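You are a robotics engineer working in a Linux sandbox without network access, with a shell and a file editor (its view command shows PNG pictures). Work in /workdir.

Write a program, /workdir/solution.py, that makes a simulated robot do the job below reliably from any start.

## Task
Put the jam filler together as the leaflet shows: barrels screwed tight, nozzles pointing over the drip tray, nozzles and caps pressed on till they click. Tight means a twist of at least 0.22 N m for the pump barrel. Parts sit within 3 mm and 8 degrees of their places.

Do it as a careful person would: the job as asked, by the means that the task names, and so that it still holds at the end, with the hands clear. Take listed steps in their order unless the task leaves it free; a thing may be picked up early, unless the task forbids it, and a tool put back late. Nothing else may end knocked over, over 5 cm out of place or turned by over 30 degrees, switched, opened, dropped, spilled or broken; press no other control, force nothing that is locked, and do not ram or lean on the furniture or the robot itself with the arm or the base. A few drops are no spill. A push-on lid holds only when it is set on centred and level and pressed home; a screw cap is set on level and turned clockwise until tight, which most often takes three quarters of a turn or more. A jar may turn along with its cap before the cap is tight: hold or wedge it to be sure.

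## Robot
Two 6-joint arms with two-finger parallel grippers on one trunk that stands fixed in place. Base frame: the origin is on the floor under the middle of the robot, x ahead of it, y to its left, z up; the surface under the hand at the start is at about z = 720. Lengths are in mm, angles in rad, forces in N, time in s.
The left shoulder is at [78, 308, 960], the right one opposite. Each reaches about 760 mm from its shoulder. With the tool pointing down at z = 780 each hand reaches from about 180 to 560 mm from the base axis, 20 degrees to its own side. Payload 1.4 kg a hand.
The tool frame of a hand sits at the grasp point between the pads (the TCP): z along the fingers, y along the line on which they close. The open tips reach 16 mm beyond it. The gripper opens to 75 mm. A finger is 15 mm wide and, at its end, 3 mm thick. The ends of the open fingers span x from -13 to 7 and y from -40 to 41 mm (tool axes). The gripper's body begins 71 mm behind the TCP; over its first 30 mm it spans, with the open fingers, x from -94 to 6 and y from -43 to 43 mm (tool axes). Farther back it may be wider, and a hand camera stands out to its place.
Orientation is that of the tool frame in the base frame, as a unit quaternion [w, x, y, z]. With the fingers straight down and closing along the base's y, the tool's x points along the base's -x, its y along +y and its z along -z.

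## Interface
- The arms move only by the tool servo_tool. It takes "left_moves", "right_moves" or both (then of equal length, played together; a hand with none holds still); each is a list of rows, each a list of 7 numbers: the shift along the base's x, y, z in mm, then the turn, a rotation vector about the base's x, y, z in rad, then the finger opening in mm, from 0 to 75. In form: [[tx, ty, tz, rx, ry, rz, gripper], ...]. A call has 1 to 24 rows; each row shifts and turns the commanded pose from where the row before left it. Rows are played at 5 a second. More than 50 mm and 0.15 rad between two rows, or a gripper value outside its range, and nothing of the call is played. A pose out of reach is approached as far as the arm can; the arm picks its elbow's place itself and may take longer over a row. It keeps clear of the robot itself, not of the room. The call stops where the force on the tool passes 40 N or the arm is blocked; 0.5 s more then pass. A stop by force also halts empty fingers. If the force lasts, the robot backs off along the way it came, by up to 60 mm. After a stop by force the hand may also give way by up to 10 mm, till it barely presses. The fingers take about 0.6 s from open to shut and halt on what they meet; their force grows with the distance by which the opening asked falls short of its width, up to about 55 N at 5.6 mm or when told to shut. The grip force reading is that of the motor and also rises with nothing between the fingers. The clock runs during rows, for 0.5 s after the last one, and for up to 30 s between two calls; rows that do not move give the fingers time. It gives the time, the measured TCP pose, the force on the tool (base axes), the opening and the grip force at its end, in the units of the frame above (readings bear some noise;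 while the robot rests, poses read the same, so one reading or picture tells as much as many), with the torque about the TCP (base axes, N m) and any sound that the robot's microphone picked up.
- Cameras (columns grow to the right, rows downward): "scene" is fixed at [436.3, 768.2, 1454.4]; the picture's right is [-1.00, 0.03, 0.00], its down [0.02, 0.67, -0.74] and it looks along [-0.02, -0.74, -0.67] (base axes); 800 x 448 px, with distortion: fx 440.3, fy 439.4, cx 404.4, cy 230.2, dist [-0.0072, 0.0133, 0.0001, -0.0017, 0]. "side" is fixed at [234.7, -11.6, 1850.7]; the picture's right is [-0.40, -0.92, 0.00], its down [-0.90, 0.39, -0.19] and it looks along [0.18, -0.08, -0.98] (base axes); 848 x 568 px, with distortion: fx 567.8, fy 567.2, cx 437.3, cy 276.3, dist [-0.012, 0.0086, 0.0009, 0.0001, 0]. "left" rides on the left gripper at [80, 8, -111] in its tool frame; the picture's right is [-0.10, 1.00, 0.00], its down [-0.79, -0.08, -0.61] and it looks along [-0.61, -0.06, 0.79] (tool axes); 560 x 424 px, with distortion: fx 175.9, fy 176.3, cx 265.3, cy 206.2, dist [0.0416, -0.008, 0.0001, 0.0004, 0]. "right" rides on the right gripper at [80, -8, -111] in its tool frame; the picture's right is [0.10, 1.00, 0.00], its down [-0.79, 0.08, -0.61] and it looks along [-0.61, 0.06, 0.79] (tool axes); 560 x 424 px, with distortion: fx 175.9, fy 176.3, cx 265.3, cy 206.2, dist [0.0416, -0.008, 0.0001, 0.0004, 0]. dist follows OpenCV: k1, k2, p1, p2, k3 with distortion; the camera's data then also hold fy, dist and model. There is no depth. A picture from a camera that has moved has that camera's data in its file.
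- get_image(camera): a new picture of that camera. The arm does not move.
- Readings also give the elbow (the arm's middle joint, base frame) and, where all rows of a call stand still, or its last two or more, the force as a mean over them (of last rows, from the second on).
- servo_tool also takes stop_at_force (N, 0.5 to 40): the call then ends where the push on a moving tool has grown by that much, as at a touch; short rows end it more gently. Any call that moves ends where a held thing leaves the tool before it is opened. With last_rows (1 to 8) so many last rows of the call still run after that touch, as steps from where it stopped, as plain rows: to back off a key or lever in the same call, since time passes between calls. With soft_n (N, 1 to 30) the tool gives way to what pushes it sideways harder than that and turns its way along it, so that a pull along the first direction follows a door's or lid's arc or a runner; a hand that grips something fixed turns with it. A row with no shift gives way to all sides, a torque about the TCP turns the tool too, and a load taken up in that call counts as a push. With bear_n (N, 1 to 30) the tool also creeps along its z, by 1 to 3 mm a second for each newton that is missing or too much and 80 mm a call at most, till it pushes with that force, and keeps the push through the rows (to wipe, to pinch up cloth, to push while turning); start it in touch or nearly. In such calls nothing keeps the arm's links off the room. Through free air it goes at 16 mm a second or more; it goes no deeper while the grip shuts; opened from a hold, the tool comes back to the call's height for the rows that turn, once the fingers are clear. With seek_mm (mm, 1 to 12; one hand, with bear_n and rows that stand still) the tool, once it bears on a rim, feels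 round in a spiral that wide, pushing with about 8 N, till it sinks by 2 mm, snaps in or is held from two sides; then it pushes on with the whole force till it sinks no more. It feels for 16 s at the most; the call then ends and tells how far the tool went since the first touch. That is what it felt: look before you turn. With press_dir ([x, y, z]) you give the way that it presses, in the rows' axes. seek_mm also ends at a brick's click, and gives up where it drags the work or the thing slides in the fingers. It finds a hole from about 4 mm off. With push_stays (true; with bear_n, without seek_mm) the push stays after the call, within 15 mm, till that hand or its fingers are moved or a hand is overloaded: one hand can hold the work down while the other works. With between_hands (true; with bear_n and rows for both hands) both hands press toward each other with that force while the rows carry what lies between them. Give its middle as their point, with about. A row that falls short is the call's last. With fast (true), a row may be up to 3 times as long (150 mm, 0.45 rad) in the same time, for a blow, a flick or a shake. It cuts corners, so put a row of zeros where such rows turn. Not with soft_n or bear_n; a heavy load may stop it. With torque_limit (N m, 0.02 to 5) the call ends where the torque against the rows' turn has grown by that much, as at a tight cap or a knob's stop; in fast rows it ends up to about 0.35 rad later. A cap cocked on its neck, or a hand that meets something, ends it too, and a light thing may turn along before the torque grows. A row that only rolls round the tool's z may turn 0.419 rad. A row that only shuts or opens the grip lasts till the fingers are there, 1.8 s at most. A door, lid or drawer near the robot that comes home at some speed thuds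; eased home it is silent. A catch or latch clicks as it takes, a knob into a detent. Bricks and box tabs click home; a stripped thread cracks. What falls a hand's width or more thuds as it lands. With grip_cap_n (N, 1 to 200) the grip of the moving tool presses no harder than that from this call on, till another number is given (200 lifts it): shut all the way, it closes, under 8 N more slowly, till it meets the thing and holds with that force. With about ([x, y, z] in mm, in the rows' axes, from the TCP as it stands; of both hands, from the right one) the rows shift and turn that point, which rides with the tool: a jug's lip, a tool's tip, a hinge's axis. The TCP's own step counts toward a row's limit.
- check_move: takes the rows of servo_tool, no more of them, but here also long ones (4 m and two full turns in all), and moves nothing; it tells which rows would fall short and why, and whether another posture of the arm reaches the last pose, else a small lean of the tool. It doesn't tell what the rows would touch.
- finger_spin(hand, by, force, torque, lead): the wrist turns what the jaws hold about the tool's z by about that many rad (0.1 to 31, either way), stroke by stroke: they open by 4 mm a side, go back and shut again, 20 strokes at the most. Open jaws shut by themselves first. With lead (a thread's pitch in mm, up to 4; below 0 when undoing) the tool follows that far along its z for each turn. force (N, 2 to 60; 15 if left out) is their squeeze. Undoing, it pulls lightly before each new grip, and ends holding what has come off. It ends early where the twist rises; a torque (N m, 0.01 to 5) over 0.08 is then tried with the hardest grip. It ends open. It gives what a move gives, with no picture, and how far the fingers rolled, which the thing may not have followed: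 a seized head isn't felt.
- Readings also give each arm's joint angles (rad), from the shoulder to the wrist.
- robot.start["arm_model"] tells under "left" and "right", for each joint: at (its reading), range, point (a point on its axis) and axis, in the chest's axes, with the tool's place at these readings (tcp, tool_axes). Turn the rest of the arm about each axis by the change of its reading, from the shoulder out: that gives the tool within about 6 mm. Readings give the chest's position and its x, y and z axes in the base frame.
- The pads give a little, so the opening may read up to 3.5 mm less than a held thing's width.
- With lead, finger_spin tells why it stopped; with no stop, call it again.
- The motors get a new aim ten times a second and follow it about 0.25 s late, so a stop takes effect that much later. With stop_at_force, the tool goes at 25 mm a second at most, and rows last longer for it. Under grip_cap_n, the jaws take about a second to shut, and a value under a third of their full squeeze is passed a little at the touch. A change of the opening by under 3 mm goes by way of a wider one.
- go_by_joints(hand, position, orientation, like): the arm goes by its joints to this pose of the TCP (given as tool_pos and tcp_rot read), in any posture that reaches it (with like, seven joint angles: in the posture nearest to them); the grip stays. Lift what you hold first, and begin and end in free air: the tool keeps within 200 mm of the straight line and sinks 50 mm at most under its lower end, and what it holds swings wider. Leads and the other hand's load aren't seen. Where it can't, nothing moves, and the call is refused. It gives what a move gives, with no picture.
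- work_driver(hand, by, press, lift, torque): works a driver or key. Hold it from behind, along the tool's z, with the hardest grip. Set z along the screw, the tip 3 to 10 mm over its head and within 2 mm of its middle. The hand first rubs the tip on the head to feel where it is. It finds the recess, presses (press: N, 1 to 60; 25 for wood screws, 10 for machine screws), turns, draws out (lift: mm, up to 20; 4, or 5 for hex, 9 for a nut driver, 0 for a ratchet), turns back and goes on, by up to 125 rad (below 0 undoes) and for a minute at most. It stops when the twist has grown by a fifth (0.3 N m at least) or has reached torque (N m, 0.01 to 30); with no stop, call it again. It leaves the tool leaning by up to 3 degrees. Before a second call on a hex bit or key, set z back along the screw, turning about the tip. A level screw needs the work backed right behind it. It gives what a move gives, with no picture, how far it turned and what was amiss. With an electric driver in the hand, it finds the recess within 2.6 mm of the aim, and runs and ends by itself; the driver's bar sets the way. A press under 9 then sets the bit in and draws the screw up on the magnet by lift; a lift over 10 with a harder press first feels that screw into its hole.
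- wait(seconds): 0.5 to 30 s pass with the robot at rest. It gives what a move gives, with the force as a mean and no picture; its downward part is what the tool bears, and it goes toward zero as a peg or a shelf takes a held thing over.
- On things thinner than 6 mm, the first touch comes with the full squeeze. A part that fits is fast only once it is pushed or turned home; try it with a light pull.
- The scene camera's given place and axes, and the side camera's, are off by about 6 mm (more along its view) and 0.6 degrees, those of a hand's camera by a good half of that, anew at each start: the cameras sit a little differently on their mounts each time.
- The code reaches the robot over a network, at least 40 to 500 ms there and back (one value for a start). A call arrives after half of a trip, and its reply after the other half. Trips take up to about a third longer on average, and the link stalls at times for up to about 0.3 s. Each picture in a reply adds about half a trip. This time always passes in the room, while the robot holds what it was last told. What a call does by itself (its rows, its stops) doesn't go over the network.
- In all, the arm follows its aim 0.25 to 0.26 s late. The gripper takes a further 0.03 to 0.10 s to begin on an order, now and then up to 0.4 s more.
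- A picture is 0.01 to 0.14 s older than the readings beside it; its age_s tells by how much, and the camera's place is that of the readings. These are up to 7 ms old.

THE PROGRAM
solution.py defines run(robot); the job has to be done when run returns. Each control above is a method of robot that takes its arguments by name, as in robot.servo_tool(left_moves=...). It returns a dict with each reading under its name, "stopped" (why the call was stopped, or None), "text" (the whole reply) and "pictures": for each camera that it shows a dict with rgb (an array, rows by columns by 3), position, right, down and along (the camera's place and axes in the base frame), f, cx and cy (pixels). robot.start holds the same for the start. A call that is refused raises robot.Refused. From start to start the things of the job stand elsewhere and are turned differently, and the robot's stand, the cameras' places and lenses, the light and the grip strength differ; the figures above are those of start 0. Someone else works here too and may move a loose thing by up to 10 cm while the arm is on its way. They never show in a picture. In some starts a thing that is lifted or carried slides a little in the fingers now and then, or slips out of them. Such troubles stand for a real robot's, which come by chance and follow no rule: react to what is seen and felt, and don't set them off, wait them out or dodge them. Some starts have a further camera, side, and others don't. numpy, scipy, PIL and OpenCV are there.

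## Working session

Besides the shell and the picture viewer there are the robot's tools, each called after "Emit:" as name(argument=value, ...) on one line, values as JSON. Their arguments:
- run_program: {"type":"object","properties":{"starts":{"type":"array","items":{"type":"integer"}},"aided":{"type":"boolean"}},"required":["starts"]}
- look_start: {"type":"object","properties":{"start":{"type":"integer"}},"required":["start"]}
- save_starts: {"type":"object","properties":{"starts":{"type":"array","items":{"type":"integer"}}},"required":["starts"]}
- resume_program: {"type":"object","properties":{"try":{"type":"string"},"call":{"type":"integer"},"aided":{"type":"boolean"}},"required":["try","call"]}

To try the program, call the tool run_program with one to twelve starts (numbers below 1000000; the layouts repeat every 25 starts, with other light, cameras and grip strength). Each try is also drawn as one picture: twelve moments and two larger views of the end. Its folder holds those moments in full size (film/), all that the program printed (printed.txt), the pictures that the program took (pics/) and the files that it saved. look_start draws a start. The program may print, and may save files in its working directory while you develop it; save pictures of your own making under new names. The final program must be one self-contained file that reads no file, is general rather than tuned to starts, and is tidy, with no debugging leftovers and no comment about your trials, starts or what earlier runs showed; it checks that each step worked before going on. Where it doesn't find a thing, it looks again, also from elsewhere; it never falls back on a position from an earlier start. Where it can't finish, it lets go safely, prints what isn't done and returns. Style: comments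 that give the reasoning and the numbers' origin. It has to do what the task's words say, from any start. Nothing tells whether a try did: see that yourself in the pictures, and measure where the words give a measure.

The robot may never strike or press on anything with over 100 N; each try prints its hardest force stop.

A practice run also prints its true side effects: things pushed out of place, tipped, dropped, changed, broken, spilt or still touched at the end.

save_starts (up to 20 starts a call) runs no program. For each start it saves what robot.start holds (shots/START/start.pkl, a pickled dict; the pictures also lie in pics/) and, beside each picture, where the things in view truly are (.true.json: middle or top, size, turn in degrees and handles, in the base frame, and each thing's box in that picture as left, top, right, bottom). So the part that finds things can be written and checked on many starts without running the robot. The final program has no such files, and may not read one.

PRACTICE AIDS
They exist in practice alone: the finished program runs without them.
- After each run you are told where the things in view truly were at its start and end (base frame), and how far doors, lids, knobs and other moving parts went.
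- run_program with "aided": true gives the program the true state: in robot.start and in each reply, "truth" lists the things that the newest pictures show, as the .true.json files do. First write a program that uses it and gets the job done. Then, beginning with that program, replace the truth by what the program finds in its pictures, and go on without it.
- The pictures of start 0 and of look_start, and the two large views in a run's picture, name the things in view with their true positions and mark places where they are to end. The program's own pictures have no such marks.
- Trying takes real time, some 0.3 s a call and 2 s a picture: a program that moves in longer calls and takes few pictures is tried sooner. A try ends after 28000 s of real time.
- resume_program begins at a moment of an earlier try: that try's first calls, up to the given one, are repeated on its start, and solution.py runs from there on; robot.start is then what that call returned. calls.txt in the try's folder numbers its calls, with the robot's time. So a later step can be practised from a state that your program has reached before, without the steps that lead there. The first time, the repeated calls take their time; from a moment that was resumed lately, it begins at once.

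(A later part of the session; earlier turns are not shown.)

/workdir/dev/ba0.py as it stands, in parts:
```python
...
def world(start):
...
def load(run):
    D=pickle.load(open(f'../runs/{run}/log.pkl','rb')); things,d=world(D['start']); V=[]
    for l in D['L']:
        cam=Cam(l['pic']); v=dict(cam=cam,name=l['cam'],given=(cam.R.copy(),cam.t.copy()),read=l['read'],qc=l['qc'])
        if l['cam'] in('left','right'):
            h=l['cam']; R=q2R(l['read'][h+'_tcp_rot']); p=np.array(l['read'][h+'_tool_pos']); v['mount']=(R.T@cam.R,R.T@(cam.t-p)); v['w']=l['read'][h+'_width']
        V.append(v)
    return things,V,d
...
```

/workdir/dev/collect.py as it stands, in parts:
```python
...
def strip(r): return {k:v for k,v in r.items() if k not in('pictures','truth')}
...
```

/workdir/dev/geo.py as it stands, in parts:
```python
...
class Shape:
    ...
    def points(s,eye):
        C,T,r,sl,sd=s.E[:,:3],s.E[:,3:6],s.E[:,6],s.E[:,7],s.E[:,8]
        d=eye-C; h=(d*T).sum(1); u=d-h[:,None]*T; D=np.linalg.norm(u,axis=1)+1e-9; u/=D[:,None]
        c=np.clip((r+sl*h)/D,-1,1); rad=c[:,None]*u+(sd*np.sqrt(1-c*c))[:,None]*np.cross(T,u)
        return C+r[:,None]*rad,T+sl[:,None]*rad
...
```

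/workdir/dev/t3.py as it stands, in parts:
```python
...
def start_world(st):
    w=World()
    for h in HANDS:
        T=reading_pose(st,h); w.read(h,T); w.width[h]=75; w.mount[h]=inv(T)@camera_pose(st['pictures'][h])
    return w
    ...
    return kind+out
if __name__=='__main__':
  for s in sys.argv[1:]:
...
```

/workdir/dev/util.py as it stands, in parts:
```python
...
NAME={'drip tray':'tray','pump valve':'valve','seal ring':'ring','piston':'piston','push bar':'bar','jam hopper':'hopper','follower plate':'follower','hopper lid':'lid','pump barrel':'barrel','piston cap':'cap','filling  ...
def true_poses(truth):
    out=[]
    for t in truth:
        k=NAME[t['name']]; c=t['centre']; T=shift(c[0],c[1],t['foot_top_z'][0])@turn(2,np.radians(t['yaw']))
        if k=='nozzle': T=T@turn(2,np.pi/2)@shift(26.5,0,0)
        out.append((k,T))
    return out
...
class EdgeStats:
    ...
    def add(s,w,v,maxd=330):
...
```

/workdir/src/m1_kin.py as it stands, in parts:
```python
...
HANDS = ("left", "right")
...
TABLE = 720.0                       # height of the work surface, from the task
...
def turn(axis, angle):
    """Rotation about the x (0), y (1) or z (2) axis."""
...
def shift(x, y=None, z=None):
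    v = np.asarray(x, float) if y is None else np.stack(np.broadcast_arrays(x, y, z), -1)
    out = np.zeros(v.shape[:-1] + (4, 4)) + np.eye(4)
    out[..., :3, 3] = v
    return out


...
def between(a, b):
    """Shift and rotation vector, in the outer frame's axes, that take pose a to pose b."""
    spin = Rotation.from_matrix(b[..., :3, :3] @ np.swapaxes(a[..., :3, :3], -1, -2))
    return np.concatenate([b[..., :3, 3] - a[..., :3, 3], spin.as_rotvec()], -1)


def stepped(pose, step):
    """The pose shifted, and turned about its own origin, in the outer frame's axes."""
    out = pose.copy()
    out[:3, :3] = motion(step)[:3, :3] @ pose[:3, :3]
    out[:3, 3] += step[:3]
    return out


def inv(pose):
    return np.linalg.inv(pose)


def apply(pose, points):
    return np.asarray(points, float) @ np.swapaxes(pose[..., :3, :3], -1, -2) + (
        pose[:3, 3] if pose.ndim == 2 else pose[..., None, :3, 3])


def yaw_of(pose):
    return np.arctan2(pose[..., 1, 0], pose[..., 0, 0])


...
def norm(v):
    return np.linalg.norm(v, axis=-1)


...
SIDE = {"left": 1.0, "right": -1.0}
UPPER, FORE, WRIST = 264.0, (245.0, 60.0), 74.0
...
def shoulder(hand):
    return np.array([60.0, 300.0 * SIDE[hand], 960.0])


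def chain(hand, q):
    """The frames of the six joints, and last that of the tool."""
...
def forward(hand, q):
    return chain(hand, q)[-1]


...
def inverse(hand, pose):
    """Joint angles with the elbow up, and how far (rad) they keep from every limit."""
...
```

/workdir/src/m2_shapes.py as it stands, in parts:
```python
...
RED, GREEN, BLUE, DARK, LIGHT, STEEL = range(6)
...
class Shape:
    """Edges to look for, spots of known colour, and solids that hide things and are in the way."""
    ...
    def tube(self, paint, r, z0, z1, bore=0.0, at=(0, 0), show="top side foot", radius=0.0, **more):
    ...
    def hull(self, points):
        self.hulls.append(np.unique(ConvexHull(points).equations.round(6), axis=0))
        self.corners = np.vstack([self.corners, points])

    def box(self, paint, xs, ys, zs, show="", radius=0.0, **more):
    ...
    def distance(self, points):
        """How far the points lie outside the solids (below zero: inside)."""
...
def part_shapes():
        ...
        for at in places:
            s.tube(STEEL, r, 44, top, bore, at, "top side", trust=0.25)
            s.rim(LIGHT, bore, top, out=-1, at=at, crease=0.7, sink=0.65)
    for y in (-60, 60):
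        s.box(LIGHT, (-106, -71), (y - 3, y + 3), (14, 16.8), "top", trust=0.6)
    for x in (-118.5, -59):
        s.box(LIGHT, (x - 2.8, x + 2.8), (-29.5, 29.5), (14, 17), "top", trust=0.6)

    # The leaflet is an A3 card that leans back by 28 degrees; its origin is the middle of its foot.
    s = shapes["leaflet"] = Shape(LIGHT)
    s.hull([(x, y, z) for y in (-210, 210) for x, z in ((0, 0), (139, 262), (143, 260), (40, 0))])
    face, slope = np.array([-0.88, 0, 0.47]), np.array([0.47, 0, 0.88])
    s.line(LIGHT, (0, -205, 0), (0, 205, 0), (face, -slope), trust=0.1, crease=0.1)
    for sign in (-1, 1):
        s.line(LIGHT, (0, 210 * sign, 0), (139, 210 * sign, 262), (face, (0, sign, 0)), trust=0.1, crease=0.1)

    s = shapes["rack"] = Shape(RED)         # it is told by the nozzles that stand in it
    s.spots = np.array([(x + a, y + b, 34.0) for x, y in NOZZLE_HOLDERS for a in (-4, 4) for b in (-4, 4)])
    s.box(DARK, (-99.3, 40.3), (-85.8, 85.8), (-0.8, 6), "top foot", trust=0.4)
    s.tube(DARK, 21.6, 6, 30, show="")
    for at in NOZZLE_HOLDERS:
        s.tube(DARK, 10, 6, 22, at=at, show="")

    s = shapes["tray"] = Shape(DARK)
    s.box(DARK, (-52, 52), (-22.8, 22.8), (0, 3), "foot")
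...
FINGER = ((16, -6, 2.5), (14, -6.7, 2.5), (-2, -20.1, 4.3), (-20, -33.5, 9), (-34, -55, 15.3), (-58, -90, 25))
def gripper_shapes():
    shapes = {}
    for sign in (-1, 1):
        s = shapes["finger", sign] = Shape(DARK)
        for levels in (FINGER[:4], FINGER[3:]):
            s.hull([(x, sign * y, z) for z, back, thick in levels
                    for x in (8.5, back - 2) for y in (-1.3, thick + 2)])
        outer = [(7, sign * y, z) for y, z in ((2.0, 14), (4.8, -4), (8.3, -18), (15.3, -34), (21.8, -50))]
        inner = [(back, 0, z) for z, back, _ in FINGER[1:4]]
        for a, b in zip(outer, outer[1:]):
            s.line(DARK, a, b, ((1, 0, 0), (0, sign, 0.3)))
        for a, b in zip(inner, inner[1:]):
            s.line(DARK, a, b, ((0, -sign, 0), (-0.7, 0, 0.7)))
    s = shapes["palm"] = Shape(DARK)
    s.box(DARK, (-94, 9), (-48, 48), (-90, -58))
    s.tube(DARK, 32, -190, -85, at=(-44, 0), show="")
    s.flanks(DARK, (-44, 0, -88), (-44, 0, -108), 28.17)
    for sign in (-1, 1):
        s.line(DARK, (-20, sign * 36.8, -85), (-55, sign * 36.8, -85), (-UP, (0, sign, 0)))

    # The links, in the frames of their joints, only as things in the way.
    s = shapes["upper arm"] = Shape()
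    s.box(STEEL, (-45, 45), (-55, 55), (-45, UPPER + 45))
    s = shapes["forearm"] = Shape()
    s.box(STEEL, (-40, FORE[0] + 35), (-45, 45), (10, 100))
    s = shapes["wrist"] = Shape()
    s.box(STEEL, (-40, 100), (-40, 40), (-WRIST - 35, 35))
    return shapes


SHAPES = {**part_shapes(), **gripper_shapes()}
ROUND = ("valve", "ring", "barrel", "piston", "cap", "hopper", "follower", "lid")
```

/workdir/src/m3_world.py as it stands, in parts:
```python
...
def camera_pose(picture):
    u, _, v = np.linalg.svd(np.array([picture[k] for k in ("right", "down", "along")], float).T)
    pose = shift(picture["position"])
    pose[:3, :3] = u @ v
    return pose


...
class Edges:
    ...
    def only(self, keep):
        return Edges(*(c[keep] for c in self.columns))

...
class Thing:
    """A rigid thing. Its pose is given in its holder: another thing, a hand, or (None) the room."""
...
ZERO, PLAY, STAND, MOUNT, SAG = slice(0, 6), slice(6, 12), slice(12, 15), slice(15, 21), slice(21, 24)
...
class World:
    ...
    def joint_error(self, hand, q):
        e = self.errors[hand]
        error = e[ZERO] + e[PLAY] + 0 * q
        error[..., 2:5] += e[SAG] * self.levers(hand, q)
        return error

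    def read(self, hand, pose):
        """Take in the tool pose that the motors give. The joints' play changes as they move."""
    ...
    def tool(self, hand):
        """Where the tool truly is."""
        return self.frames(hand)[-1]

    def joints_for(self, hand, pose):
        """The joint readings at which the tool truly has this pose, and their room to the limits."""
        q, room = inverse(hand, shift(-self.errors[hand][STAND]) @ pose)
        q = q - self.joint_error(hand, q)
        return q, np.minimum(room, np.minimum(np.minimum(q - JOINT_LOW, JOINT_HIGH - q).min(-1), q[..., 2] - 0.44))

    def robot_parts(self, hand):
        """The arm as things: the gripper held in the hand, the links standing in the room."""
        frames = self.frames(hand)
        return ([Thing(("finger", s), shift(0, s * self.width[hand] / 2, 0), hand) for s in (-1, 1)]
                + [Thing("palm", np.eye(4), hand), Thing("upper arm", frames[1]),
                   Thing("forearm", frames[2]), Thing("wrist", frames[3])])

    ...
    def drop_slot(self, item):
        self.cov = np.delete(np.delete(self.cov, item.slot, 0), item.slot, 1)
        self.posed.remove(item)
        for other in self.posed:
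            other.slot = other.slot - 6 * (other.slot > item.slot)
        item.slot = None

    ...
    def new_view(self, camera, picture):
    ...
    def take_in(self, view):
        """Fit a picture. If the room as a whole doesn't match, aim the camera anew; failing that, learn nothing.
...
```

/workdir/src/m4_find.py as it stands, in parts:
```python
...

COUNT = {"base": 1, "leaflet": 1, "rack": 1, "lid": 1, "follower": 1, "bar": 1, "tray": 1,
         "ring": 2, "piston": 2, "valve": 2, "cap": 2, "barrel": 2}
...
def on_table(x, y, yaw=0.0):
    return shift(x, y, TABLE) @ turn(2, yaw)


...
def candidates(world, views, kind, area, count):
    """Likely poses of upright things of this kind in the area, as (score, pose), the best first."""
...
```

View /workdir/start0/pics/000_side.png

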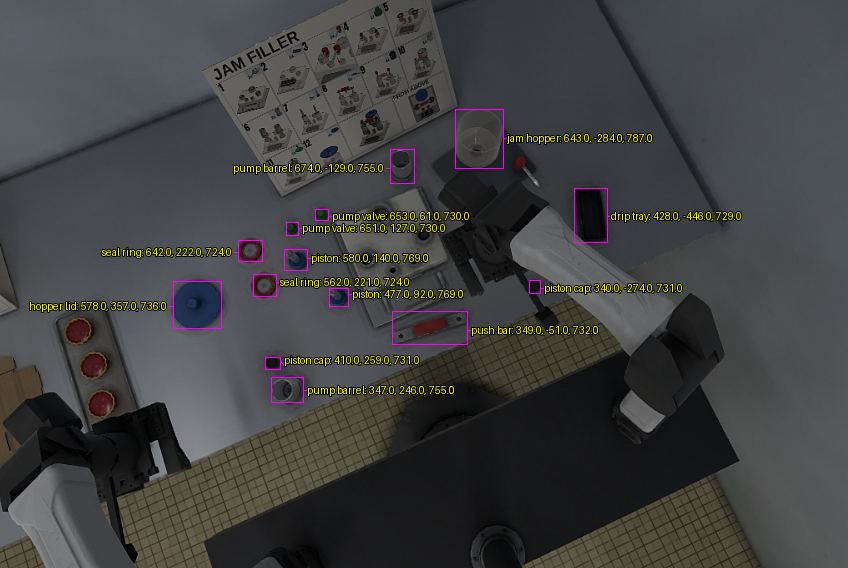

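```bash
cd /workdir; ls runs pics | head -80; python -c "
import pickle
D=pickle.load(open('runs/008_start25/log.pkl','rb'))
for t in D['start']['truth']: print({k:v for k,v in t.items() if k not in ('box',)})
" | cut -c1-330
```

```text
pics:

runs:
003_start10
004_start0
005_start0
006_start10
006_start22
006_start4
007_start22
007_start4
008_start25
008_start26
008_start27
008_start28
008_start29
008_start30
008_start31
008_start32
{'name': 'drip tray', 'centre': [428.0, -446.0, 729.0], 'size': [110.0, 50.0, 18.0], 'yaw': 161.0, 'tilt': 0, 'foot_top_z': [720.0, 738.0]}
{'name': 'pump valve', 'centre': [651.0, 127.0, 730.0], 'size': [23.0, 23.0, 20.0], 'yaw': 143.0, 'tilt': 0, 'foot_top_z': [720.0, 740.0]}
{'name': 'seal ring', 'centre': [562.0, 221.0, 724.0], 'size': [46.0, 46.0, 8.0], 'yaw': 20.0, 'tilt': 0, 'foot_top_z': [720.0, 728.0]}
{'name': 'piston', 'centre': [477.0, 92.0, 769.0], 'size': [33.0, 33.0, 98.0], 'yaw': -19.0, 'tilt': 0, 'foot_top_z': [720.0, 818.0]}
{'name': 'pump valve', 'centre': [653.0, 61.0, 730.0], 'size': [23.0, 23.0, 20.0], 'yaw': 76.0, 'tilt': 0, 'foot_top_z': [720.0, 740.0]}
{'name': 'seal ring', 'centre': [642.0, 222.0, 724.0], 'size': [46.0, 46.0, 8.0], 'yaw': -45.0, 'tilt': 0, 'foot_top_z': [720.0, 728.0]}
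{'name': 'piston', 'centre': [580.0, 140.0, 769.0], 'size': [33.0, 33.0, 98.0], 'yaw': 22.0, 'tilt': 0, 'foot_top_z': [720.0, 818.0]}
{'name': 'push bar', 'centre': [349.0, -51.0, 732.0], 'size': [150.0, 22.0, 24.0], 'yaw': -97.0, 'tilt': 0, 'foot_top_z': [720.0, 744.0]}
{'name': 'jam hopper', 'centre': [643.0, -284.0, 787.0], 'size': [91.0, 91.0, 118.0], 'yaw': -77.0, 'tilt': 0, 'foot_top_z': [728.0, 846.0]}
{'name': 'follower plate', 'centre': [419.0, -278.0, 750.0], 'size': [80.0, 80.0, 60.0], 'yaw': 171.0, 'tilt': 0, 'foot_top_z': [720.0, 780.0]}
{'name': 'hopper lid', 'centre': [578.0, 357.0, 736.0], 'size': [96.0, 96.0, 32.0], 'yaw': -137.0, 'tilt': 0, 'foot_top_z': [720.0, 752.0]}
{'name': 'pump barrel', 'centre': [674.0, -129.0, 755.0], 'size': [47.0, 47.0, 70.0], 'yaw': -10.0, 'tilt': 0, 'foot_top_z': [720.0, 790.0]}
{'name': 'piston cap', 'centre': [410.0, 259.0, 731.0], 'size': [23.0, 23.0, 22.0], 'yaw': -8.0, 'tilt': 0, 'foot_top_z': [720.0, 742.0]}
{'name': 'filling nozzle', 'centre': [531.0, -253.0, 747.0], 'size': [21.0, 74.0, 34.0], 'yaw': -77.0, 'tilt': 0, 'foot_top_z': [730.0, 764.0]}
{'name': 'pump barrel', 'centre': [347.0, 246.0, 755.0], 'size': [47.0, 47.0, 70.0], 'yaw': -29.0, 'tilt': 0, 'foot_top_z': [720.0, 790.0]}
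{'name': 'piston cap', 'centre': [340.0, -274.0, 731.0], 'size': [23.0, 23.0, 22.0], 'yaw': 107.0, 'tilt': 0, 'foot_top_z': [720.0, 742.0]}
```

```bash
cd /workdir; cat runs/008_start25/calls.txt | head -8 | cut -c1-200; ls runs/008_start25/pics | head -12
python - <<'E'
import re
s=open('src/m2_shapes.py').read()
a=s.index('    # The leaflet is an A3 card'); b=s.index('    s = shapes["rack"]')
s=s[:a]+'''    # What stands round the base and is only to be kept clear of: the walls, the leaflet, a tray of tarts.
    s = shapes["room"] = Shape()
    s.box(STEEL, (-600, 600), (-700, -620), (0, 900))
    s.box(STEEL, (470, 600), (-700, 900), (0, 900))
    s.hull([(x, y, z) for y in (-225, 250) for x, z in ((205, 0), (340, 265), (400, 265), (400, 0))])
    s.box(STEEL, (-250, 200), (590, 800), (0, 35))

'''+s[b:]
s=s.replace('''    s.box(STEEL, (-40, 100), (-40, 40), (-WRIST - 35, 35))
''','''    s.box(STEEL, (-40, 100), (-40, 40), (-WRIST - 35, 35))
    s = shapes["trunk"] = Shape()
    s.box(STEEL, (-135, 135), (-420, 420), (845, 910))
    s.tube(STEEL, 70, 0, 1300, show="")
''')
open('src/m2_shapes.py','w').write(s)
E
cat > src/m5_plan.py <<'E'
from m4_find import *  #DEV
from collections import namedtuple
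from functools import lru_cache


# --------------------------------------------------------------------------
# Planning: what is in the way, how to hold a part, which way to go
# --------------------------------------------------------------------------

AMPLE = 25.0                        # mm; more clearance than this is not worked out
TRUNK = Thing("trunk", np.eye(4))


@lru_cache
def finger_balls(opening):
    """Balls (x, y, z, radius) over both fingers. The radii are margins, which grow away from the tips."""
    zs, backs, thicks = np.array(FINGER[::-1], float).T
    balls = []
    for z in np.linspace(16, -58, 11):
        back, thick = np.interp(z, zs, backs), np.interp(z, zs, thicks)
        for i, x in enumerate(np.linspace(7, back, int((7 - back) / 12) + 2)):
            for y in (0, thick) if i == 0 or x == back else (thick,):
                balls += [(x, sign * (opening / 2 + y), z, 1.5 + (16 - z) / 20) for sign in (-1, 1)]
    return np.array(balls)


def body_balls(hand):
    """Balls over the gripper's body, its motor, the camera's stalk and, last, the camera."""
    return np.array([(x, y, -86, 21) for x in np.linspace(-79, -9, 5) for y in np.linspace(-30, 30, 4)]
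                    + [(-44, 0, z, 40) for z in (-115, -145, -175)]
                    + [(x, 0, -120, 17) for x in (0, 18, 36, 54, 72)] + [(92, 8 * SIDE[hand], -116, 25)], float)


def gaps(world, points, radii, things):
    """For each row of balls, its least distance from the things."""
    least = np.full(len(points), AMPLE)
    for thing in things:
        pose = world.pose(thing)
        middle, size = thing.shape.ball
        row, ball = np.nonzero(norm(points - apply(pose, middle)) < size + radii + AMPLE)
        if len(row):
            np.minimum.at(least, row, thing.shape.distance(apply(inv(pose), points[row, ball])) - radii[ball])
    return least


def clearance(world, hand, poses, q, opening, part=None, carried=False):
    """How far the arm keeps from everything in these tool poses. The fingers may touch the table, and the part."""
    other = HANDS[hand == "left"]
    things = [t for t in world.things if t is not part and t.holder != hand] + [TRUNK] + world.robot_parts(other)
    frames = chain(hand, q)
    fingers, body = finger_balls(round(opening)), body_balls(hand)
    links = np.concatenate([apply(frames[2], [(x, 0, 55.0) for x in (0, 80, 160)]),
                            apply(frames[3], [(0, 0, 0), (0, 0, -WRIST), (60, 0, -WRIST)])], 1)
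    bulk = np.concatenate([apply(poses, body[:, :3]), links], 1), np.r_[body[:, 3], [60.0] * 3, [50.0] * 3]
    found = [gaps(world, *bulk, things), (bulk[0][..., 2] - bulk[1]).min(1) - TABLE,
             gaps(world, apply(poses, fingers[:, :3]), fingers[:, 3], things)]
    camera = apply(poses, body[-1:, :3])
    for link, frame in (("upper arm", frames[1]), ("forearm", frames[2])):
        found.append(SHAPES[link].distance(apply(inv(frame), camera)[:, 0]) - body[-1, 3])
    if carried:
        corners = apply(poses, apply(part.pose, part.shape.corners))
        found.append(gaps(world, corners, np.full(corners.shape[1], 4.0), things))
    return np.min(found, 0)


# A way to hold a part: the tool's pose in the part's frame, the width between the pads,
# and the openings to come with and to leave with.
Grip = namedtuple("Grip", "pose width opening release tilt")

# Where each kind is held: x, y, heading, the height of the fingertips above its foot, and the width there.
# The hopper is wider than the jaws and the tray lies close by the block, so these are pinched by a wall.
HOLDS = {
    "tray": [(53.7, 0, h, 6, 2.5) for h in (-np.pi / 2, np.pi / 2)] + [(0, y, 0, 6, 2.5) for y in (-23.7, 23.7)],
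    "nozzle": [(0, 0, h, 17, 20.4) for h in np.radians(np.arange(-45, 46, 7.5))],
    "valve": [(0, 0, 0, 11.5, 13.2)],
    "ring": [(0, 0, 0, 0, 45.6)],
    "barrel": [(0, 0, 0, 42, 41.6)],
    "piston": [(0, 0, 0, 56, 14)],
    "bar": [(0, 0, 0, 10, 20.4), (0, 0, np.pi / 2, 10, 59.2)],
    "cap": [(0, 0, 0, 6, 22.6)],
    "hopper": [(0, y, 0, 101, 4) for y in (-43, 43)],
    "follower": [(0, 0, 0, 44, 16.8)],
    "lid": [(0, 0, 0, 15, 18.6)],
}
TILTS = np.radians(np.arange(-10, 66, 5))


def grips(kind):
    """The arms reach the filler only with the tool leaning forward, so each hold comes in many tilts.
    The lowest corner of the fingertips stays at the hold's height, with the pads' middle on the part's."""
    out = []
    for x, y, heading, height, width in HOLDS[kind]:
        for tilt in TILTS:
            pose = (shift(x, y, height) @ turn(2, heading) @ shift(-7 * (1 - tilt / 0.8), 0, 0)
                    @ tool(0, tilt) @ shift(-7, 0, -16))
            out.append(Grip(pose, width, min(width + 19, 75), width + 9, tilt))
    return out


def twins(kind):
    """The turns about its axis that leave a part as it was."""
    return turn(2, np.linspace(0, 2 * np.pi, 48 if kind in ROUND else 1 if kind == "nozzle" else 2, endpoint=False))


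def site_costs(world, hand, part, pose, ways, opening, rise):
    """What it costs (inf: can't be done) to hold the part at this pose, and straight above it up to rise,
    for each way of holding it and each of its twins."""
    lifts = shift(0, 0, np.linspace(0, rise, 3))
    poses = lifts[:, None, None] @ pose @ twins(part.kind)[None, None] @ np.array([g.pose for g in ways])[None, :, None]
    q, room = world.joints_for(hand, poses)
    room, gap = room.min(0), np.full(room.shape[1:], -1.0)
    for i, grip in enumerate(ways):
        able = room[i] > 0.02
        if able.any():
            gap[i, able] = clearance(world, hand, poses[:, i, able].reshape(-1, 4, 4), q[:, i, able].reshape(-1, 6),
                                     getattr(grip, opening), part).reshape(3, -1).min(0)
    cost = (3 * np.clip(1 - room / 0.3, 0, 1) ** 2 + 4 * np.clip(1 - gap / 9, 0, 1) ** 2
            + 0.15 * q[0, ..., 5] ** 2 + 0.5 * (q[0, ..., 4] - np.pi / 2) ** 2)
    return np.where(gap > 0, cost, np.inf)


# A plan: which hand holds the part how, and as which of its twins it is taken up and set down.
Plan = namedtuple("Plan", "cost hand grip take give")


def best_plan(world, part, source, goal, rise, hands=HANDS):
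    """The cheapest way for one hand to take the part from source to goal, which it enters from rise above."""
    plans, ways = [], grips(part.kind)
    for hand in hands:
        take = site_costs(world, hand, part, source, ways, "opening", 50)
        able = np.flatnonzero(np.isfinite(take).any(1))
        if len(able):
            give = site_costs(world, hand, part, goal, [ways[i] for i in able], "release", rise)
            for i, costs in zip(able, give):
                plans.append(Plan(take[i].min() + 1.5 * costs.min() + 2.5 * ways[i].tilt ** 2, hand, ways[i],
                                  twins(part.kind)[take[i].argmin()], twins(part.kind)[costs.argmin()]))
    return min(plans, key=lambda p: p.cost, default=Plan(np.inf, None, None, None, None))


def within_reach(world, hand, pose):
    """The joints for this pose, drawn back toward the shoulder as far as is needed."""
    back = (shoulder(hand) - pose[:3, 3]) * (1, 1, 0)
    q, room = world.joints_for(hand, shift(np.arange(0, 240, 12)[:, None] * back / norm(back)) @ pose)
    return q[np.argmax(np.minimum(room, 0.15) - 1e-4 * np.arange(len(room)))]


def route(world, hand, goal, opening, part=None):
    """Joint angles at the corners of a way to the goal: up, across and down. It crosses above the tallest
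    loose part, since one may have been moved, and higher where that clears the filler better."""
    ends = world.tool(hand), goal
    first, last = world.joints[hand], world.joints_for(hand, goal)[0]
    below = np.vstack([finger_balls(round(opening))[:, :3], body_balls(hand)[-1:, :3] + (18, 0, 18)]
                      + ([apply(part.pose, part.shape.corners)] if part else []))
    hang = max(p[2, 3] - apply(p, below)[:, 2].min() for p in ends)
    near = norm(ends[0][:2, 3] - goal[:2, 3]) < 40
    best = (-np.inf, None)
    for floor in ([0] if near else []) + [110, 140, 170, 200, 230, 260]:
        tops = [within_reach(world, hand, shift(0, 0, TABLE + floor + hang - p[2, 3]) @ p)
                if p[2, 3] < TABLE + floor + hang else q for p, q in zip(ends, (first, last))]
        corners = np.array([first, *tops, last])
        q = np.vstack([np.linspace(a, b, int(np.abs(b - a).max() / 0.035) + 2) for a, b in zip(corners, corners[1:])])
        poses = shift(world.errors[hand][STAND]) @ forward(hand, q + world.joint_error(hand, q))
        gap = clearance(world, hand, poses, q, opening, part, part is not None)
        # The ends are as they are; away from them the arm is to keep more and more distance.
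        away = np.minimum(*(norm(poses[:, :3, 3] - p[:3, 3]) / 4 + g for p, g in zip(ends, gap[[0, -1]])))
        merit = (gap - np.minimum(away, 20)).min()
        if merit > best[0] + 1:
            best = merit, corners
        if merit > -3:
            break
    return best[1]
E
sed -i 's/COUNT = {"base": 1, "leaflet": 1, /COUNT = {"base": 1, /' src/m4_find.py
cat > dev/bases.py <<'E'
from t3 import *
B={}
for s in range(25):
    st=pickle.load(open(f'../shots/{s}/start.pkl','rb')); w=start_world(st)
    V=[w.new_view(c,st['pictures'][c]) for c in ('scene','side') if c in st['pictures']]
    C=candidates(w,V,'base',(400,650,-200,250),1); T=C[0][1]
    print(s,len(V),'%.2f'%C[0][0],T[:2,3].round(),round(np.degrees(yaw_of(T))),end=' | '); B[s]=T
pickle.dump(B,open('bases.pkl','wb'))
E
cd dev; export OMP_NUM_THREADS=1 OPENBLAS_NUM_THREADS=1; time python bases.py; ls ../shots/0 ../shots/0/pics
```

```text
1 1.2 s go_by_joints
2 2.8 s go_by_joints
3 4.0 s servo_tool
4 4.1 s get_image
5 4.3 s get_image
6 5.8 s go_by_joints
7 7.2 s go_by_joints
8 8.0 s go_by_joints
000_left.json
000_left.png
000_right.json
000_right.png
000_scene.json
000_scene.png
000_side.json
000_side.png
004_scene.json
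004_scene.png
005_side.json
005_side.png
0 2 0.52 [514. -42.] 0 | 1 2 0.40 [511. -54.] 1 | 2 2 0.37 [518.   2.] 1 | 3 2 0.38 [517.  -4.] -1 | 4 2 0.37 [524. -70.] 0 | 5 2 0.41 [476. -29.] -1 | 6 2 0.50 [470. 160.] 2 | 7 2 0.60 [460. -40.] -1 | 8 2 0.37 [505.  56.] 0 | 9 2 0.48 [468.  46.] 2 | 10 2 0.41 [512.  -4.] 0 | 11 2 0.58 [464.   4.] 1 | 12 2 0.41 [505. 120.] 1 | 13 2 0.36 [463. -96.] 0 | 14 2 0.53 [468. 152.] 1 | 15 2 0.53 [469.  88.] 1 | 16 2 0.38 [456.  73.] 0 | 17 2 0.64 [523.  91.] 0 | 18 2 0.44 [476.  10.] 0 | 19 2 0.41 [469.   4.] 0 | 20 2 0.52 [508.  10.] 0 | 21 2 0.56 [520.  44.] 1 | 22 2 0.43 [565.  73.] 1 | 23 2 0.41 [476.   4.] -2 | 24 2 0.43 [462.  -0.] 1 | ../shots/0:
pics
start.pkl

../shots/0/pics:
000_left.json
000_left.png
000_left.true.json
000_right.json
000_right.png
000_right.true.json
000_scene.json
000_scene.png
000_scene.true.json
000_side.json
000_side.png
000_side.true.json
real	1m38.871s
user	1m32.689s
sys	0m0.983s
```

```bash
cd /workdir/dev; cat > t4.py <<'E'
from t3 import *
from m5_plan import *
import json
B=pickle.load(open('bases.pkl','rb'))
SEATS=[("tray",(-88.8,0),14,22,np.pi/2)]+[("nozzle",a,45.3,58.3,0) for a in NOZZLE_SOCKETS]+[("valve",a,54,66,0) for a in NECKS]+[("ring",a,44,66,0) for a in NECKS]+[("barrel",a,50,66,0) for a in NECKS]+[("piston",a,74,122,0) for a in NECKS]+[("bar",(0,0),148.6,172,np.pi/2)]+[("cap",a,157,172,0) for a in NECKS]+[("hopper",HOPPER_SOCKET,46,64,0),("follower",HOPPER_SOCKET,100,164,0),("lid",HOPPER_SOCKET,157,164,0)]
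def truth_world(s):
    st=pickle.load(open(f'../shots/{s}/start.pkl','rb')); w=start_world(st)
    tr={}
    for c in st['pictures']:
        J=json.load(open(f'../shots/{s}/pics/000_{c}.true.json'))
        for t in (J if isinstance(J,list) else J['things']): tr[t['name'],tuple(t['centre'])]=t
    st['truth']=list(tr.values())
    b=B[s][:2,3]; b=np.round((b-(15,0))/50)*50+(15,0)
    base=w.put(Thing('base',None),None,on_table(*b),[1]*6); w.things.append(Thing('room',np.eye(4),base))
    tp=true_poses(st['truth']); noz=[T for k,T in tp if k=='nozzle']; hop=[T for k,T in tp if k=='hopper']
    if hop:
        R=on_table(*hop[0][:2,3],yaw_of(noz[0]) if noz else 0); w.put(Thing('rack',None),None,R,[1]*6)
        tp=[x for x in tp if x[0]!='nozzle']+[('nozzle',R@shift(*a,10)) for a in NOZZLE_HOLDERS]
    for k,T in tp: w.put(Thing(k,None),None,T,[1]*6)
    for h in HANDS: w.read(h,shift(215,330*SIDE[h],1000)@tool(0,0))
    return w,base
if __name__=='__main__':
  for s in map(int,sys.argv[1:]):
    w,base=truth_world(s); out=f'{s} {base.pose[:2,3]}'; t0=time.time()
    for kind,at,z,entry,yaw in SEATS:
        goal=shift(*at,z)@turn(2,yaw); C=[t for t in w.things if t.kind==kind and t.holder is None]
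        if not C: w.put(Thing(kind,None),base,goal,[1]*6); out+=f' {kind[:3]}?'; continue
        P=[(best_plan(w,t,w.pose(t),base.pose@goal,entry-z+20),t) for t in C]; p,t=min(P,key=lambda x:x[0].cost)
        out+=f' {kind[:3]}'+(f'{p.hand[0].upper()}{np.degrees(p.grip.tilt):.0f}/{p.cost:.0f}' if np.isfinite(p.cost) else 'XXX%s'%w.pose(t)[:2,3].round())
        t.holder,t.pose=base,goal
    print(out,f'[{time.time()-t0:.0f}s]',flush=True)
E
export OMP_NUM_THREADS=1 OPENBLAS_NUM_THREADS=1; (python t4.py $(seq 0 12) > /tmp/a.txt 2>&1 & python t4.py $(seq 13 24) > /tmp/b.txt 2>&1; wait); cat /tmp/a.txt /tmp/b.txt
```

```text
0 [515. -50.] traR0/4 nozR30/3 nozR35/3 valXXX[651. 127.] valXXX[653.  61.] rinXXX[562. 221.] rinXXX[642. 222.] barL20/0 barR40/1 pisL25/0 pisL40/1 barR25/1 capL25/2 capR15/1 hopR35/1 folR40/1 lidL45/2 [24s]
1 [515. -50.] traR5/4 nozR30/3 nozR35/3 valXXX[589. 124.] valXXX[338. 189.] rinXXX[600. 286.] rinXXX[463. 145.] barL20/0 barL40/1 pisL25/0 pisL40/1 barR25/1 capL25/2 capR15/1 hopR35/1 folR40/1 lidL45/2 [26s]
2 [515.   0.] traR0/4 nozR30/3 nozR35/3 valXXX[634. 246.] valXXX[310.  -8.] rinXXX[328. 100.] rinXXX[489. 323.] barL15/0 barL30/1 pisL25/0 pisL35/1 barR30/1 capL20/2 capL35/2 hopR40/1 folL45/2 lidL40/1 [30s]
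3 [515.   0.] traR0/4 nozR30/3 nozR35/3 valXXX[594. 147.] valXXX[559. 318.] rinXXX[635. 290.] rinXXX[493. 163.] barL15/0 barL30/1 pisL20/0 pisR50/2 barR30/1 capL20/2 capR20/2 hopR40/1 folR45/2 lidL40/1 [31s]
4 [515. -50.] traR0/4 nozR30/3 nozR35/3 valXXX[317. 147.] valXXX[587. 248.] rinXXX[404. 121.] rinXXX[583. 318.] barL20/0 barL35/1 pisL40/1 pisL45/2 barR25/1 capL25/2 capR15/1 hopR35/1 folR40/1 lidL45/2 [25s]
5 [465. -50.] traR0/4 nozR30/3 nozR35/3 valXXX[ 311. -163.] valXXX[365. 192.] rinXXX[404. 243.] rinXXX[306. 226.] barL10/0 barL35/1 pisL20/0 pisL35/1 barR15/0 capR20/2 capR25/2 hopR20/0 folR30/1 lidL40/1 [37s]
6 [465. 150.] traR10/5 nozL30/3 nozR30/3 valXXX[404. 459.] valXXX[260.  90.] rinXXX[572. 298.] rinXXX[332. 468.] barL0/0 barL5/0 pisL10/0 pisL30/1 barL10/0 capL10/1 capL20/2 hopL45/2 folL20/0 lidL20/0 [46s]
7 [465. -50.] traR0/4 nozR30/3 nozR35/3 valXXX[310. 252.] valXXX[304. 173.] rinXXX[378. 135.] rinXXX[284.  79.] barL15/0 barL35/1 pisL20/0 pisL35/1 barR15/0 capL20/2 capR10/1 hopR20/0 folR30/1 lidL40/1 [37s]
8 [515.  50.] traR5/4 nozR30/3 nozR35/3 valXXX[390. 270.] valXXX[343. 236.] rinXXX[370. 362.] rinXXX[498. 292.] barL10/0 barL25/0 pisL20/0 pisL55/2 barL25/1 capL15/1 capL30/2 hopR45/2 folR50/3 lidL35/1 [31s]
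9 [465.  50.] traR0/4 nozR30/3 nozR35/3 valXXX[293. 374.] valXXX[258. -12.] rinXXX[369. 374.] rinXXX[425. 244.] barL5/0 barL15/0 pisL10/0 pisL35/1 barL15/0 capL10/1 capR20/2 hopR35/1 folL30/1 lidL25/0 [42s]
10 [515.   0.] traR0/4 nozR30/3 nozR35/3 valXXX[534. 138.] valXXX[553. 333.] rinXXX[613. 157.] rinXXX[679. 301.] barL15/0 barL30/1 pisL20/0 pisL45/2 barL30/1 capL20/2 capR20/2 hopR40/1 folL45/2 lidL40/1 [17s]
11 [465.   0.] traR0/4 nozR30/3 nozR35/3 valXXX[260.  28.] valXXX[299. 355.] rinXXX[544. 326.] rinXXX[446. 153.] barL5/0 barL20/0 pisL15/0 pisR40/1 barL20/1 capL15/1 capR15/1 hopR30/1 folR35/1 lidL30/1 [24s]
12 [515. 100.] traL10/4 nozR30/3 nozL40/3 valXXX[598. 349.] valXXX[684. 254.] rinXXX[420. 286.] rinXXX[637. 421.] barL10/0 barL20/0 pisL35/1 pisL50/3 barL20/0 capL15/1 capR35/2 hopR50/2 folL35/1 lidL30/1 [25s]
13 [ 465. -100.] traR0/4 nozR30/3 nozR35/3 valXXX[432.  66.] valXXX[551. 122.] rinXXX[316. 132.] rinXXX[626.  61.] barL20/0 barR30/1 pisL25/0 pisR25/0 barR15/0 capR15/1 capR25/2 hopR20/0 folR25/0 lidL45/2 [33s]
14 [465. 150.] traR10/4 nozL30/3 nozR30/3 valXXX[458. 354.] valXXX[296. 240.] rinXXX[310. 482.] rinXXX[402. 362.] barL0/0 barL20/0 pisL30/1 pisL35/1 barL10/0 capL10/1 capL15/1 hopR50/2 folL20/0 lidL25/0 [34s]
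15 [465. 100.] traR0/4 nozL30/3 nozR30/3 valXXX[641. 201.] valXXX[306. 335.] rinXXX[343. 471.] rinXXX[393. 245.] barL0/0 barL10/0 pisL10/0 pisL20/0 barL20/1 capL10/1 capL15/1 hopR40/1 folR45/2 lidL20/0 [40s]
16 [465.  50.] traR0/4 nozR30/3 nozL35/3 valXXX[313. 363.] valXXX[273. 240.] rinXXX[492. 236.] rinXXX[389. 287.] barL5/0 barL25/0 pisL10/0 pisL20/0 barL20/1 capL10/1 capR20/2 hopR35/1 folL30/1 lidL25/0 [35s]
17 [515. 100.] traL0/4 nozR30/3 nozL35/3 valXXX[361. -15.] valXXX[661. 281.] rinXXX[677. 449.] rinXXX[388. 361.] barL10/0 barL20/0 pisL15/0 pisL35/1 barL25/1 capL15/1 capL25/2 hopR50/2 folL50/3 lidL30/1 [30s]
18 [465.   0.] traR0/4 nozR30/3 nozR35/3 valXXX[417. 145.] valXXX[366. 294.] rinXXX[290. 242.] rinXXX[684. 227.] barL5/0 barL20/0 pisL15/0 pisR45/2 barR25/1 capL15/1 capL25/2 hopR30/1 folR35/1 lidL30/1 [32s]
19 [465.   0.] traR0/4 nozR30/3 nozR35/3 valXXX[ 373. -147.] valXXX[625.  60.] rinXXX[331. 155.] rinXXX[418. 187.] barL5/0 barL20/0 pisL15/0 pisL25/1 barR20/1 capL15/1 capR15/1 hopR30/1 folR35/1 lidL30/1 [36s]
20 [515.   0.] traR0/4 nozR30/3 nozR35/3 valXXX[676.   3.] valXXX[422. 201.] rinXXX[483. 187.] rinXXX[481. 280.] barL20/0 barL40/1 pisL20/0 pisL40/1 barL30/1 capL20/2 capR20/2 hopR40/1 folL45/2 lidL40/1 [27s]
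21 [515.  50.] traR0/4 nozR30/3 nozR35/3 valXXX[652. 441.] valXXX[677. 167.] rinXXX[419. 199.] rinXXX[491. 335.] barL15/0 barL25/0 pisL20/0 pisL35/1 barL25/1 capL15/1 capR25/2 hopR45/2 folR50/4 lidL35/1 [25s]
22 [565.  50.] traR10/4 nozR30/3 nozR35/3 valXXX[515. 332.] valXXX[451. 432.] rinXXX[451. 359.] rinXXX[370. 258.] barL30/1 barL55/2 pisL25/0 pisL50/2 barL35/1 capL25/2 capR35/2 hopR55/2 folR55/8 lidL45/2 [18s]
23 [465.   0.] traR0/4 nozR30/3 nozR35/3 valXXX[358. 203.] valXXX[648. 209.] rinXXX[580. 190.] rinXXX[297. 164.] barL5/0 barL20/0 pisL15/0 pisL40/1 barR25/1 capR25/2 capR35/2 hopR30/1 folR35/1 lidL30/1 [29s]
24 [465.   0.] traR0/4 nozR30/3 nozR35/3 valXXX[649. 190.] valXXX[424. 177.] rinXXX[501. 412.] rinXXX[297. 221.] barL5/0 barL20/0 pisL15/0 pisL35/1 barR20/1 capL15/1 capR15/1 hopR30/1 folR35/1 lidL30/1 [21s]
```

```bash
cd /workdir; python - <<'E'
s=open('src/m5_plan.py').read()
a=s.index('def site_costs'); b=s.index('def within_reach')
s=s[:a]+'''class Site:
    """A pose of a part with the way straight up from it, and what it costs a hand to hold the part there:
    for each grip and each of the part's twins, more near the joints' limits, and inf beyond them."""

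    def __init__(self, world, hand, part, pose, rise, ways):
        self.world, self.hand, self.part = world, hand, part
        self.poses = (shift(0, 0, np.linspace(0, rise, 3))[:, None, None] @ pose @ twins(part.kind)
                      @ np.array([g.pose for g in ways])[:, None])
        self.q, room = world.joints_for(hand, self.poses)
        room, q = room.min(0), self.q[0]
        self.costs = np.where(room > 0.02, 3 * np.clip(1 - room / 0.3, 0, 1) ** 2
                              + 0.15 * q[..., 5] ** 2 + 0.5 * (q[..., 4] - np.pi / 2) ** 2, np.inf)

    def best(self, i, opening):
        """The cost of grip i with what is in the way counted in, and the twin that gives it."""
        costs, able = self.costs[i].copy(), np.isfinite(self.costs[i])
        gap = clearance(self.world, self.hand, self.poses[:, i, able].reshape(-1, 4, 4),
                        self.q[:, i, able].reshape(-1, 6), opening, self.part).reshape(3, -1).min(0)
        costs[able] += np.where(gap > 0, 4 * np.clip(1 - gap / 9, 0, 1) ** 2, np.inf)
        return costs.min(), twins(self.part.kind)[costs.argmin()]


# A plan: which hand holds the part how, and as which of its twins it is taken up and set down.
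Plan = namedtuple("Plan", "cost hand grip take give")


def best_plan(world, part, source, goal, rise, hands=HANDS):
    """The cheapest way for one hand to take the part from source to goal, which it enters from rise above.
    Setting down counts more than taking up, and an upright tool sees and presses better than a leaning one."""
    ways, tries, best = grips(part.kind), [], Plan(np.inf, None, None, None, None)
    for hand in hands:
        take, give = Site(world, hand, part, source, 50, ways), Site(world, hand, part, goal, rise, ways)
        tries += [(take.costs[i].min() + 1.5 * give.costs[i].min() + 2.5 * grip.tilt ** 2, i, take, give)
                  for i, grip in enumerate(ways)]
    for least, i, take, give in sorted(tries, key=lambda t: t[0]):
        if least >= best.cost:
            break
        (a, first), (b, second) = take.best(i, ways[i].opening), give.best(i, ways[i].release)
        cost = a + 1.5 * b + 2.5 * ways[i].tilt ** 2
        if cost < best.cost:
            best = Plan(cost, take.hand, ways[i], first, second)
    return best


'''+s[b:]
open('src/m5_plan.py','w').write(s)
E
cat > src/m6_arms.py <<'E'
from m5_plan import *  #DEV


# --------------------------------------------------------------------------
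# Driving the robot
# --------------------------------------------------------------------------

class Trouble(Exception):
    """A step didn't work out."""


def park_pose(hand):
    """Drawn in over the robot's own edge of the table, clear of the other arm's work and of the walls."""
    return shift(240, 330 * SIDE[hand], 990) @ tool(0, 0)


class Arms:
    """Moves the hands to true poses, and keeps the world model up with what the robot reads and sees."""

    def __init__(self, robot):
        self.robot, self.world = robot, World()
        self.reading = {}
        self.note(robot.start)
        self.command = dict(self.reading)       # rows count from the commanded pose, so it is kept track of
        self.adrift = set()                     # the hands whose commanded pose is only guessed
        self.opening = dict.fromkeys(HANDS, 75.0)
        for hand in HANDS:
            self.world.mount[hand] = inv(self.reading[hand]) @ camera_pose(robot.start["pictures"][hand])

    def note(self, reply):
        self.reply = reply
        for hand in HANDS:
            self.reading[hand] = pose = shift(reply[hand + "_tool_pos"])
            pose[:3, :3] = Rotation.from_quat(np.roll(reply[hand + "_tcp_rot"], -1)).as_matrix()
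            self.world.read(hand, pose)
            self.world.width[hand] = reply[hand + "_width"]
        return reply

    def load(self, hand):
        return next((t for t in self.world.things if t.holder == hand), None)

    def play(self, hand, poses, opening=None, **options):
        """Play commanded poses, one a row. Returns why that was stopped, or None."""
        self.opening[hand] = self.opening[hand] if opening is None else float(opening)
        for i in range(0, len(poses), 24):
            way = np.array([self.command[hand], *poses[i:i + 24]])
            rows = [[*step, self.opening[hand]] for step in between(way[:-1], way[1:]).round(5).tolist()]
            self.note(self.robot.servo_tool(**{hand + "_moves": rows}, **options))
            self.command[hand] = way[-1]
            if self.reply["stopped"] or "bear_n" in options:
                self.command[hand] = self.reading[hand]
                self.adrift.add(hand)
            if self.reply["stopped"]:
                return self.reply["stopped"]

    def follow(self, hand, corners, pace=35.0, **options):
        """Go through joint angles by rows of pace mm at most, easing into each corner since the arm lags."""
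        poses, q = [], inverse(hand, self.command[hand])[0]
        for goal in corners:
            fine = forward(hand, np.linspace(q, goal, 21))
            steps = between(fine[:-1], fine[1:])
            size = 20 * max(norm(steps[:, :3]).max() / pace, norm(steps[:, 3:]).max() / 0.13)
            if size > 0.01 or goal is corners[-1]:
                count = int(size) + 1
                shares = np.r_[np.arange(1, count), count - 0.3, count] / count
                poses += list(forward(hand, q + shares[:, None] * (goal - q)))
            q = goal
        return self.play(hand, poses, **options)

    def line(self, hand, pose, pace=20.0, **options):
        """Go straight to a true pose. Returns why that was stopped, or None."""
        start, goal = self.command[hand], forward(hand, self.world.joints_for(hand, pose)[0])
        step = between(start, goal)
        count = int(max(norm(step[:3]) / pace, norm(step[3:]) / 0.1)) + 1
        return self.play(hand, [stepped(start, step * (i + 1) / count) for i in range(count)], **options)

    def stay(self, hand, rows=1, **options):
        return self.play(hand, [self.command[hand]] * rows, **options)

    def anchor(self, hand):
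        """Make the commanded pose known again; go_by_joints alone takes an absolute one. Free air only."""
        if hand in self.adrift:
            pose = self.command[hand]
            self.note(self.robot.go_by_joints(
                hand=hand, position=pose[:3, 3].tolist(),
                orientation=np.roll(Rotation.from_matrix(pose[:3, :3]).as_quat(), 1).tolist(),
                like=np.insert(inverse(hand, pose)[0], 2, 0).tolist()))
            self.adrift.discard(hand)

    def travel(self, hand, pose, opening=None):
        """Go to a true pose over everything that stands about."""
        load = self.load(hand)
        wide = self.world.width[hand] if load else max(self.opening[hand], opening or 0)
        corners = route(self.world, hand, pose, wide, load)
        stopped = self.follow(hand, list(corners[1:]), opening=opening)
        if stopped:
            raise Trouble(f"the {hand} hand was stopped on its way: {stopped}")
        self.anchor(hand)

    def park(self, hand):
        if norm((self.world.tool(hand) - park_pose(hand))[:3, 3]) > 60:
            self.travel(hand, park_pose(hand))

    def picture(self, camera):
        return self.world.new_view(camera, self.robot.get_image(camera=camera)["pictures"][camera])

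    def look(self, camera):
        """Take a picture in. Returns for each thing how much of its outline is due and the share found."""
        view = self.picture(camera)
        seen = self.world.take_in(view)
        self.view = view  #DEV
        if view.slot is not None:
            self.world.drop_slot(view)
        return seen or {}
E
cat > dev/rig.py <<'E'
"""dev helpers for running on the robot: call log, checkpoints, truth"""
from util import *
from m6_arms import *
import os,json
class Tap:
    def __init__(s,robot,n0=0):
        s.r=robot; s.start=robot.start; s.Refused=robot.Refused; s.n=n0; s.f=open('calls.pkl','wb'); s.truth=robot.start.get('truth'); s.t=open('log.txt','w',buffering=1)
        pickle.dump(('start',{},s.slim(robot.start)),s.f)
    def slim(s,r):
        r=dict(r); r['pictures']={c:{k:v for k,v in p.items() if k!='rgb'} for c,p in r.get('pictures',{}).items()}; return r
    def __getattr__(s,name):
        def call(**k):
            r=getattr(s.r,name)(**k); s.n+=1; pickle.dump((name,k,s.slim(r)),s.f); s.f.flush()
            if r.get('truth'): s.truth=r['truth']
            return r
        return call
    def log(s,*a): print(s.n,*a,file=s.t)
def sounds(r):
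    import re
    return [l[:160] for l in r['text'].split('\n') if not re.match(r'(time_s|left_|right_|chest|truth)',l) and l.strip()]
def checkpoint(A,name,**extra):
    tap=A.robot; A.robot=None; v=A.__dict__.pop('view',None); rp=A.reply; A.reply=tap.slim(rp); A.world.__dict__.pop('last',None)
    pickle.dump((A,tap.n,extra),open(f'cp_{name}.pkl','wb')); A.robot=tap; A.reply=rp; tap.log('== checkpoint',name)
def restore(robot,path):
    A,n,extra=pickle.load(open(path,'rb')); A.robot=Tap(robot,n)
    for t in A.world.things: t.shape=SHAPES[t.kind]
    return A,extra
LOOSE=[8,8,.3,.003,.003,.08]
def truth_init(A):
    w=A.world; R=A.robot
    for h in HANDS: A.follow(h,[inverse(h,shift(0,0,0)@park_pose(h))[0]])
    V=[]; tr={}
    for t in R.start['truth']: tr[t['name'],tuple(t['centre'])]=t
    for c in ('scene','side'):
        if c in R.start['pictures']:
            V.append(A.picture(c))
            for t in R.truth: tr[t['name'],tuple(t['centre'])]=t
    T=candidates(w,V,'base',(400,650,-200,250),1)[0][1]; b=np.round((T[:2,3]-(15,0))/50)*50+(15,0)
    base=w.put(Thing('base',None),None,on_table(*b),[4,4,.3,.002,.002,.02]); w.things.append(Thing('room',np.eye(4),base))
    tp=true_poses(tr.values()); noz=[T for k,T in tp if k=='nozzle']; hop=[T for k,T in tp if k=='hopper']
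    Rk=on_table(*hop[0][:2,3],yaw_of(noz[0])); w.put(Thing('rack',None),None,Rk,[2,2,.3,.002,.002,.02])
    tp=[x for x in tp if x[0]!='nozzle']+[('nozzle',Rk@shift(*a,10)) for a in NOZZLE_HOLDERS]
    for k,T in tp: w.put(Thing(k,None),None,T,[1,1,.3,.003,.003,.02])
    for v in V:
        w.fit(v,spreads=(8,5,3,2,1.3,.9)); w.drop_slot(v)
    for h,p,hd,tl in (('left',(340,330,960),0,-.1),('left',(440,400,925),.35,.15),('left',(450,130,920),-.3,.2),('left',None,0,0),('right',(340,-280,960),0,-.1),('right',(430,-110,935),.35,.15),('right',(420,-340,930),-.3,.1)):
        if p is None: A.park(h); continue
        A.follow(h,[inverse(h,shift(p)@tool(hd,tl))[0]]); s=A.look(h); R.log('survey',h,bool(s))
    return base
def rel_truth(A,kind,near):
    """true pose of the thing of this kind nearest to a point"""
    C=[t for t in A.robot.truth if NAME[t['name']]==kind]
    if not C: return 'not in view'
    t=min(C,key=lambda t:norm(np.array(t['centre'])-near)); return f"c{t['centre']} z{t['foot_top_z']} yaw{t['yaw']} tilt{t['tilt']}"
E
sed -i 's/("valve",a,54,66,0)/("valve",a,57,66,0)/; s/("ring",a,44,66,0)/("ring",a,47,66,0)/' dev/t4.py; cd dev; export OMP_NUM_THREADS=1 OPENBLAS_NUM_THREADS=1; python t4.py 0 5 12 17 18 22 | cut -c1-330
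```

```text
0 [515. -50.] traR0/4 nozR30/3 nozR35/3 valL45/7 valL50/7 rinL20/4 rinL35/5 barL20/0 barR40/1 pisL25/0 pisL40/1 barR25/1 capL25/2 capR15/1 hopR35/1 folR40/1 lidL45/2 [11s]
5 [465. -50.] traR0/4 nozR30/3 nozR35/3 valL10/5 valR0/5 rinL10/4 rinL25/5 barL10/0 barL35/1 pisL20/0 pisL35/1 barR15/0 capR20/2 capR25/2 hopR20/0 folR30/1 lidL40/1 [28s]
12 [515. 100.] traL10/4 nozR30/3 nozL40/3 valL20/5 valL40/6 rinL5/4 rinL30/5 barL10/0 barL20/0 pisL35/1 pisL50/3 barL20/0 capL15/1 capR35/2 hopR50/2 folL35/1 lidL30/1 [12s]
17 [515. 100.] traL0/4 nozR30/3 nozL35/3 valL5/5 valL30/5 rinL5/4 rinL40/5 barL10/0 barL20/0 pisL15/0 pisL35/1 barL25/1 capL15/1 capL25/2 hopR50/2 folL50/3 lidL30/1 [13s]
18 [465.   0.] traR0/4 nozR30/3 nozR35/3 valL5/5 valL20/5 rinL5/4 rinXXX[684. 227.] barL5/0 barL20/0 pisL15/0 pisR45/2 barR25/1 capL15/1 capL25/2 hopR30/1 folR35/1 lidL30/1 [18s]
22 [565.  50.] traR10/4 nozR30/3 nozR35/3 valL20/5 valL30/5 rinL20/4 rinL30/5 barL30/1 barL55/2 pisL25/0 pisL50/2 barL35/1 capL25/2 capR35/2 hopR55/2 folR55/8 lidL45/2 [9s]
```

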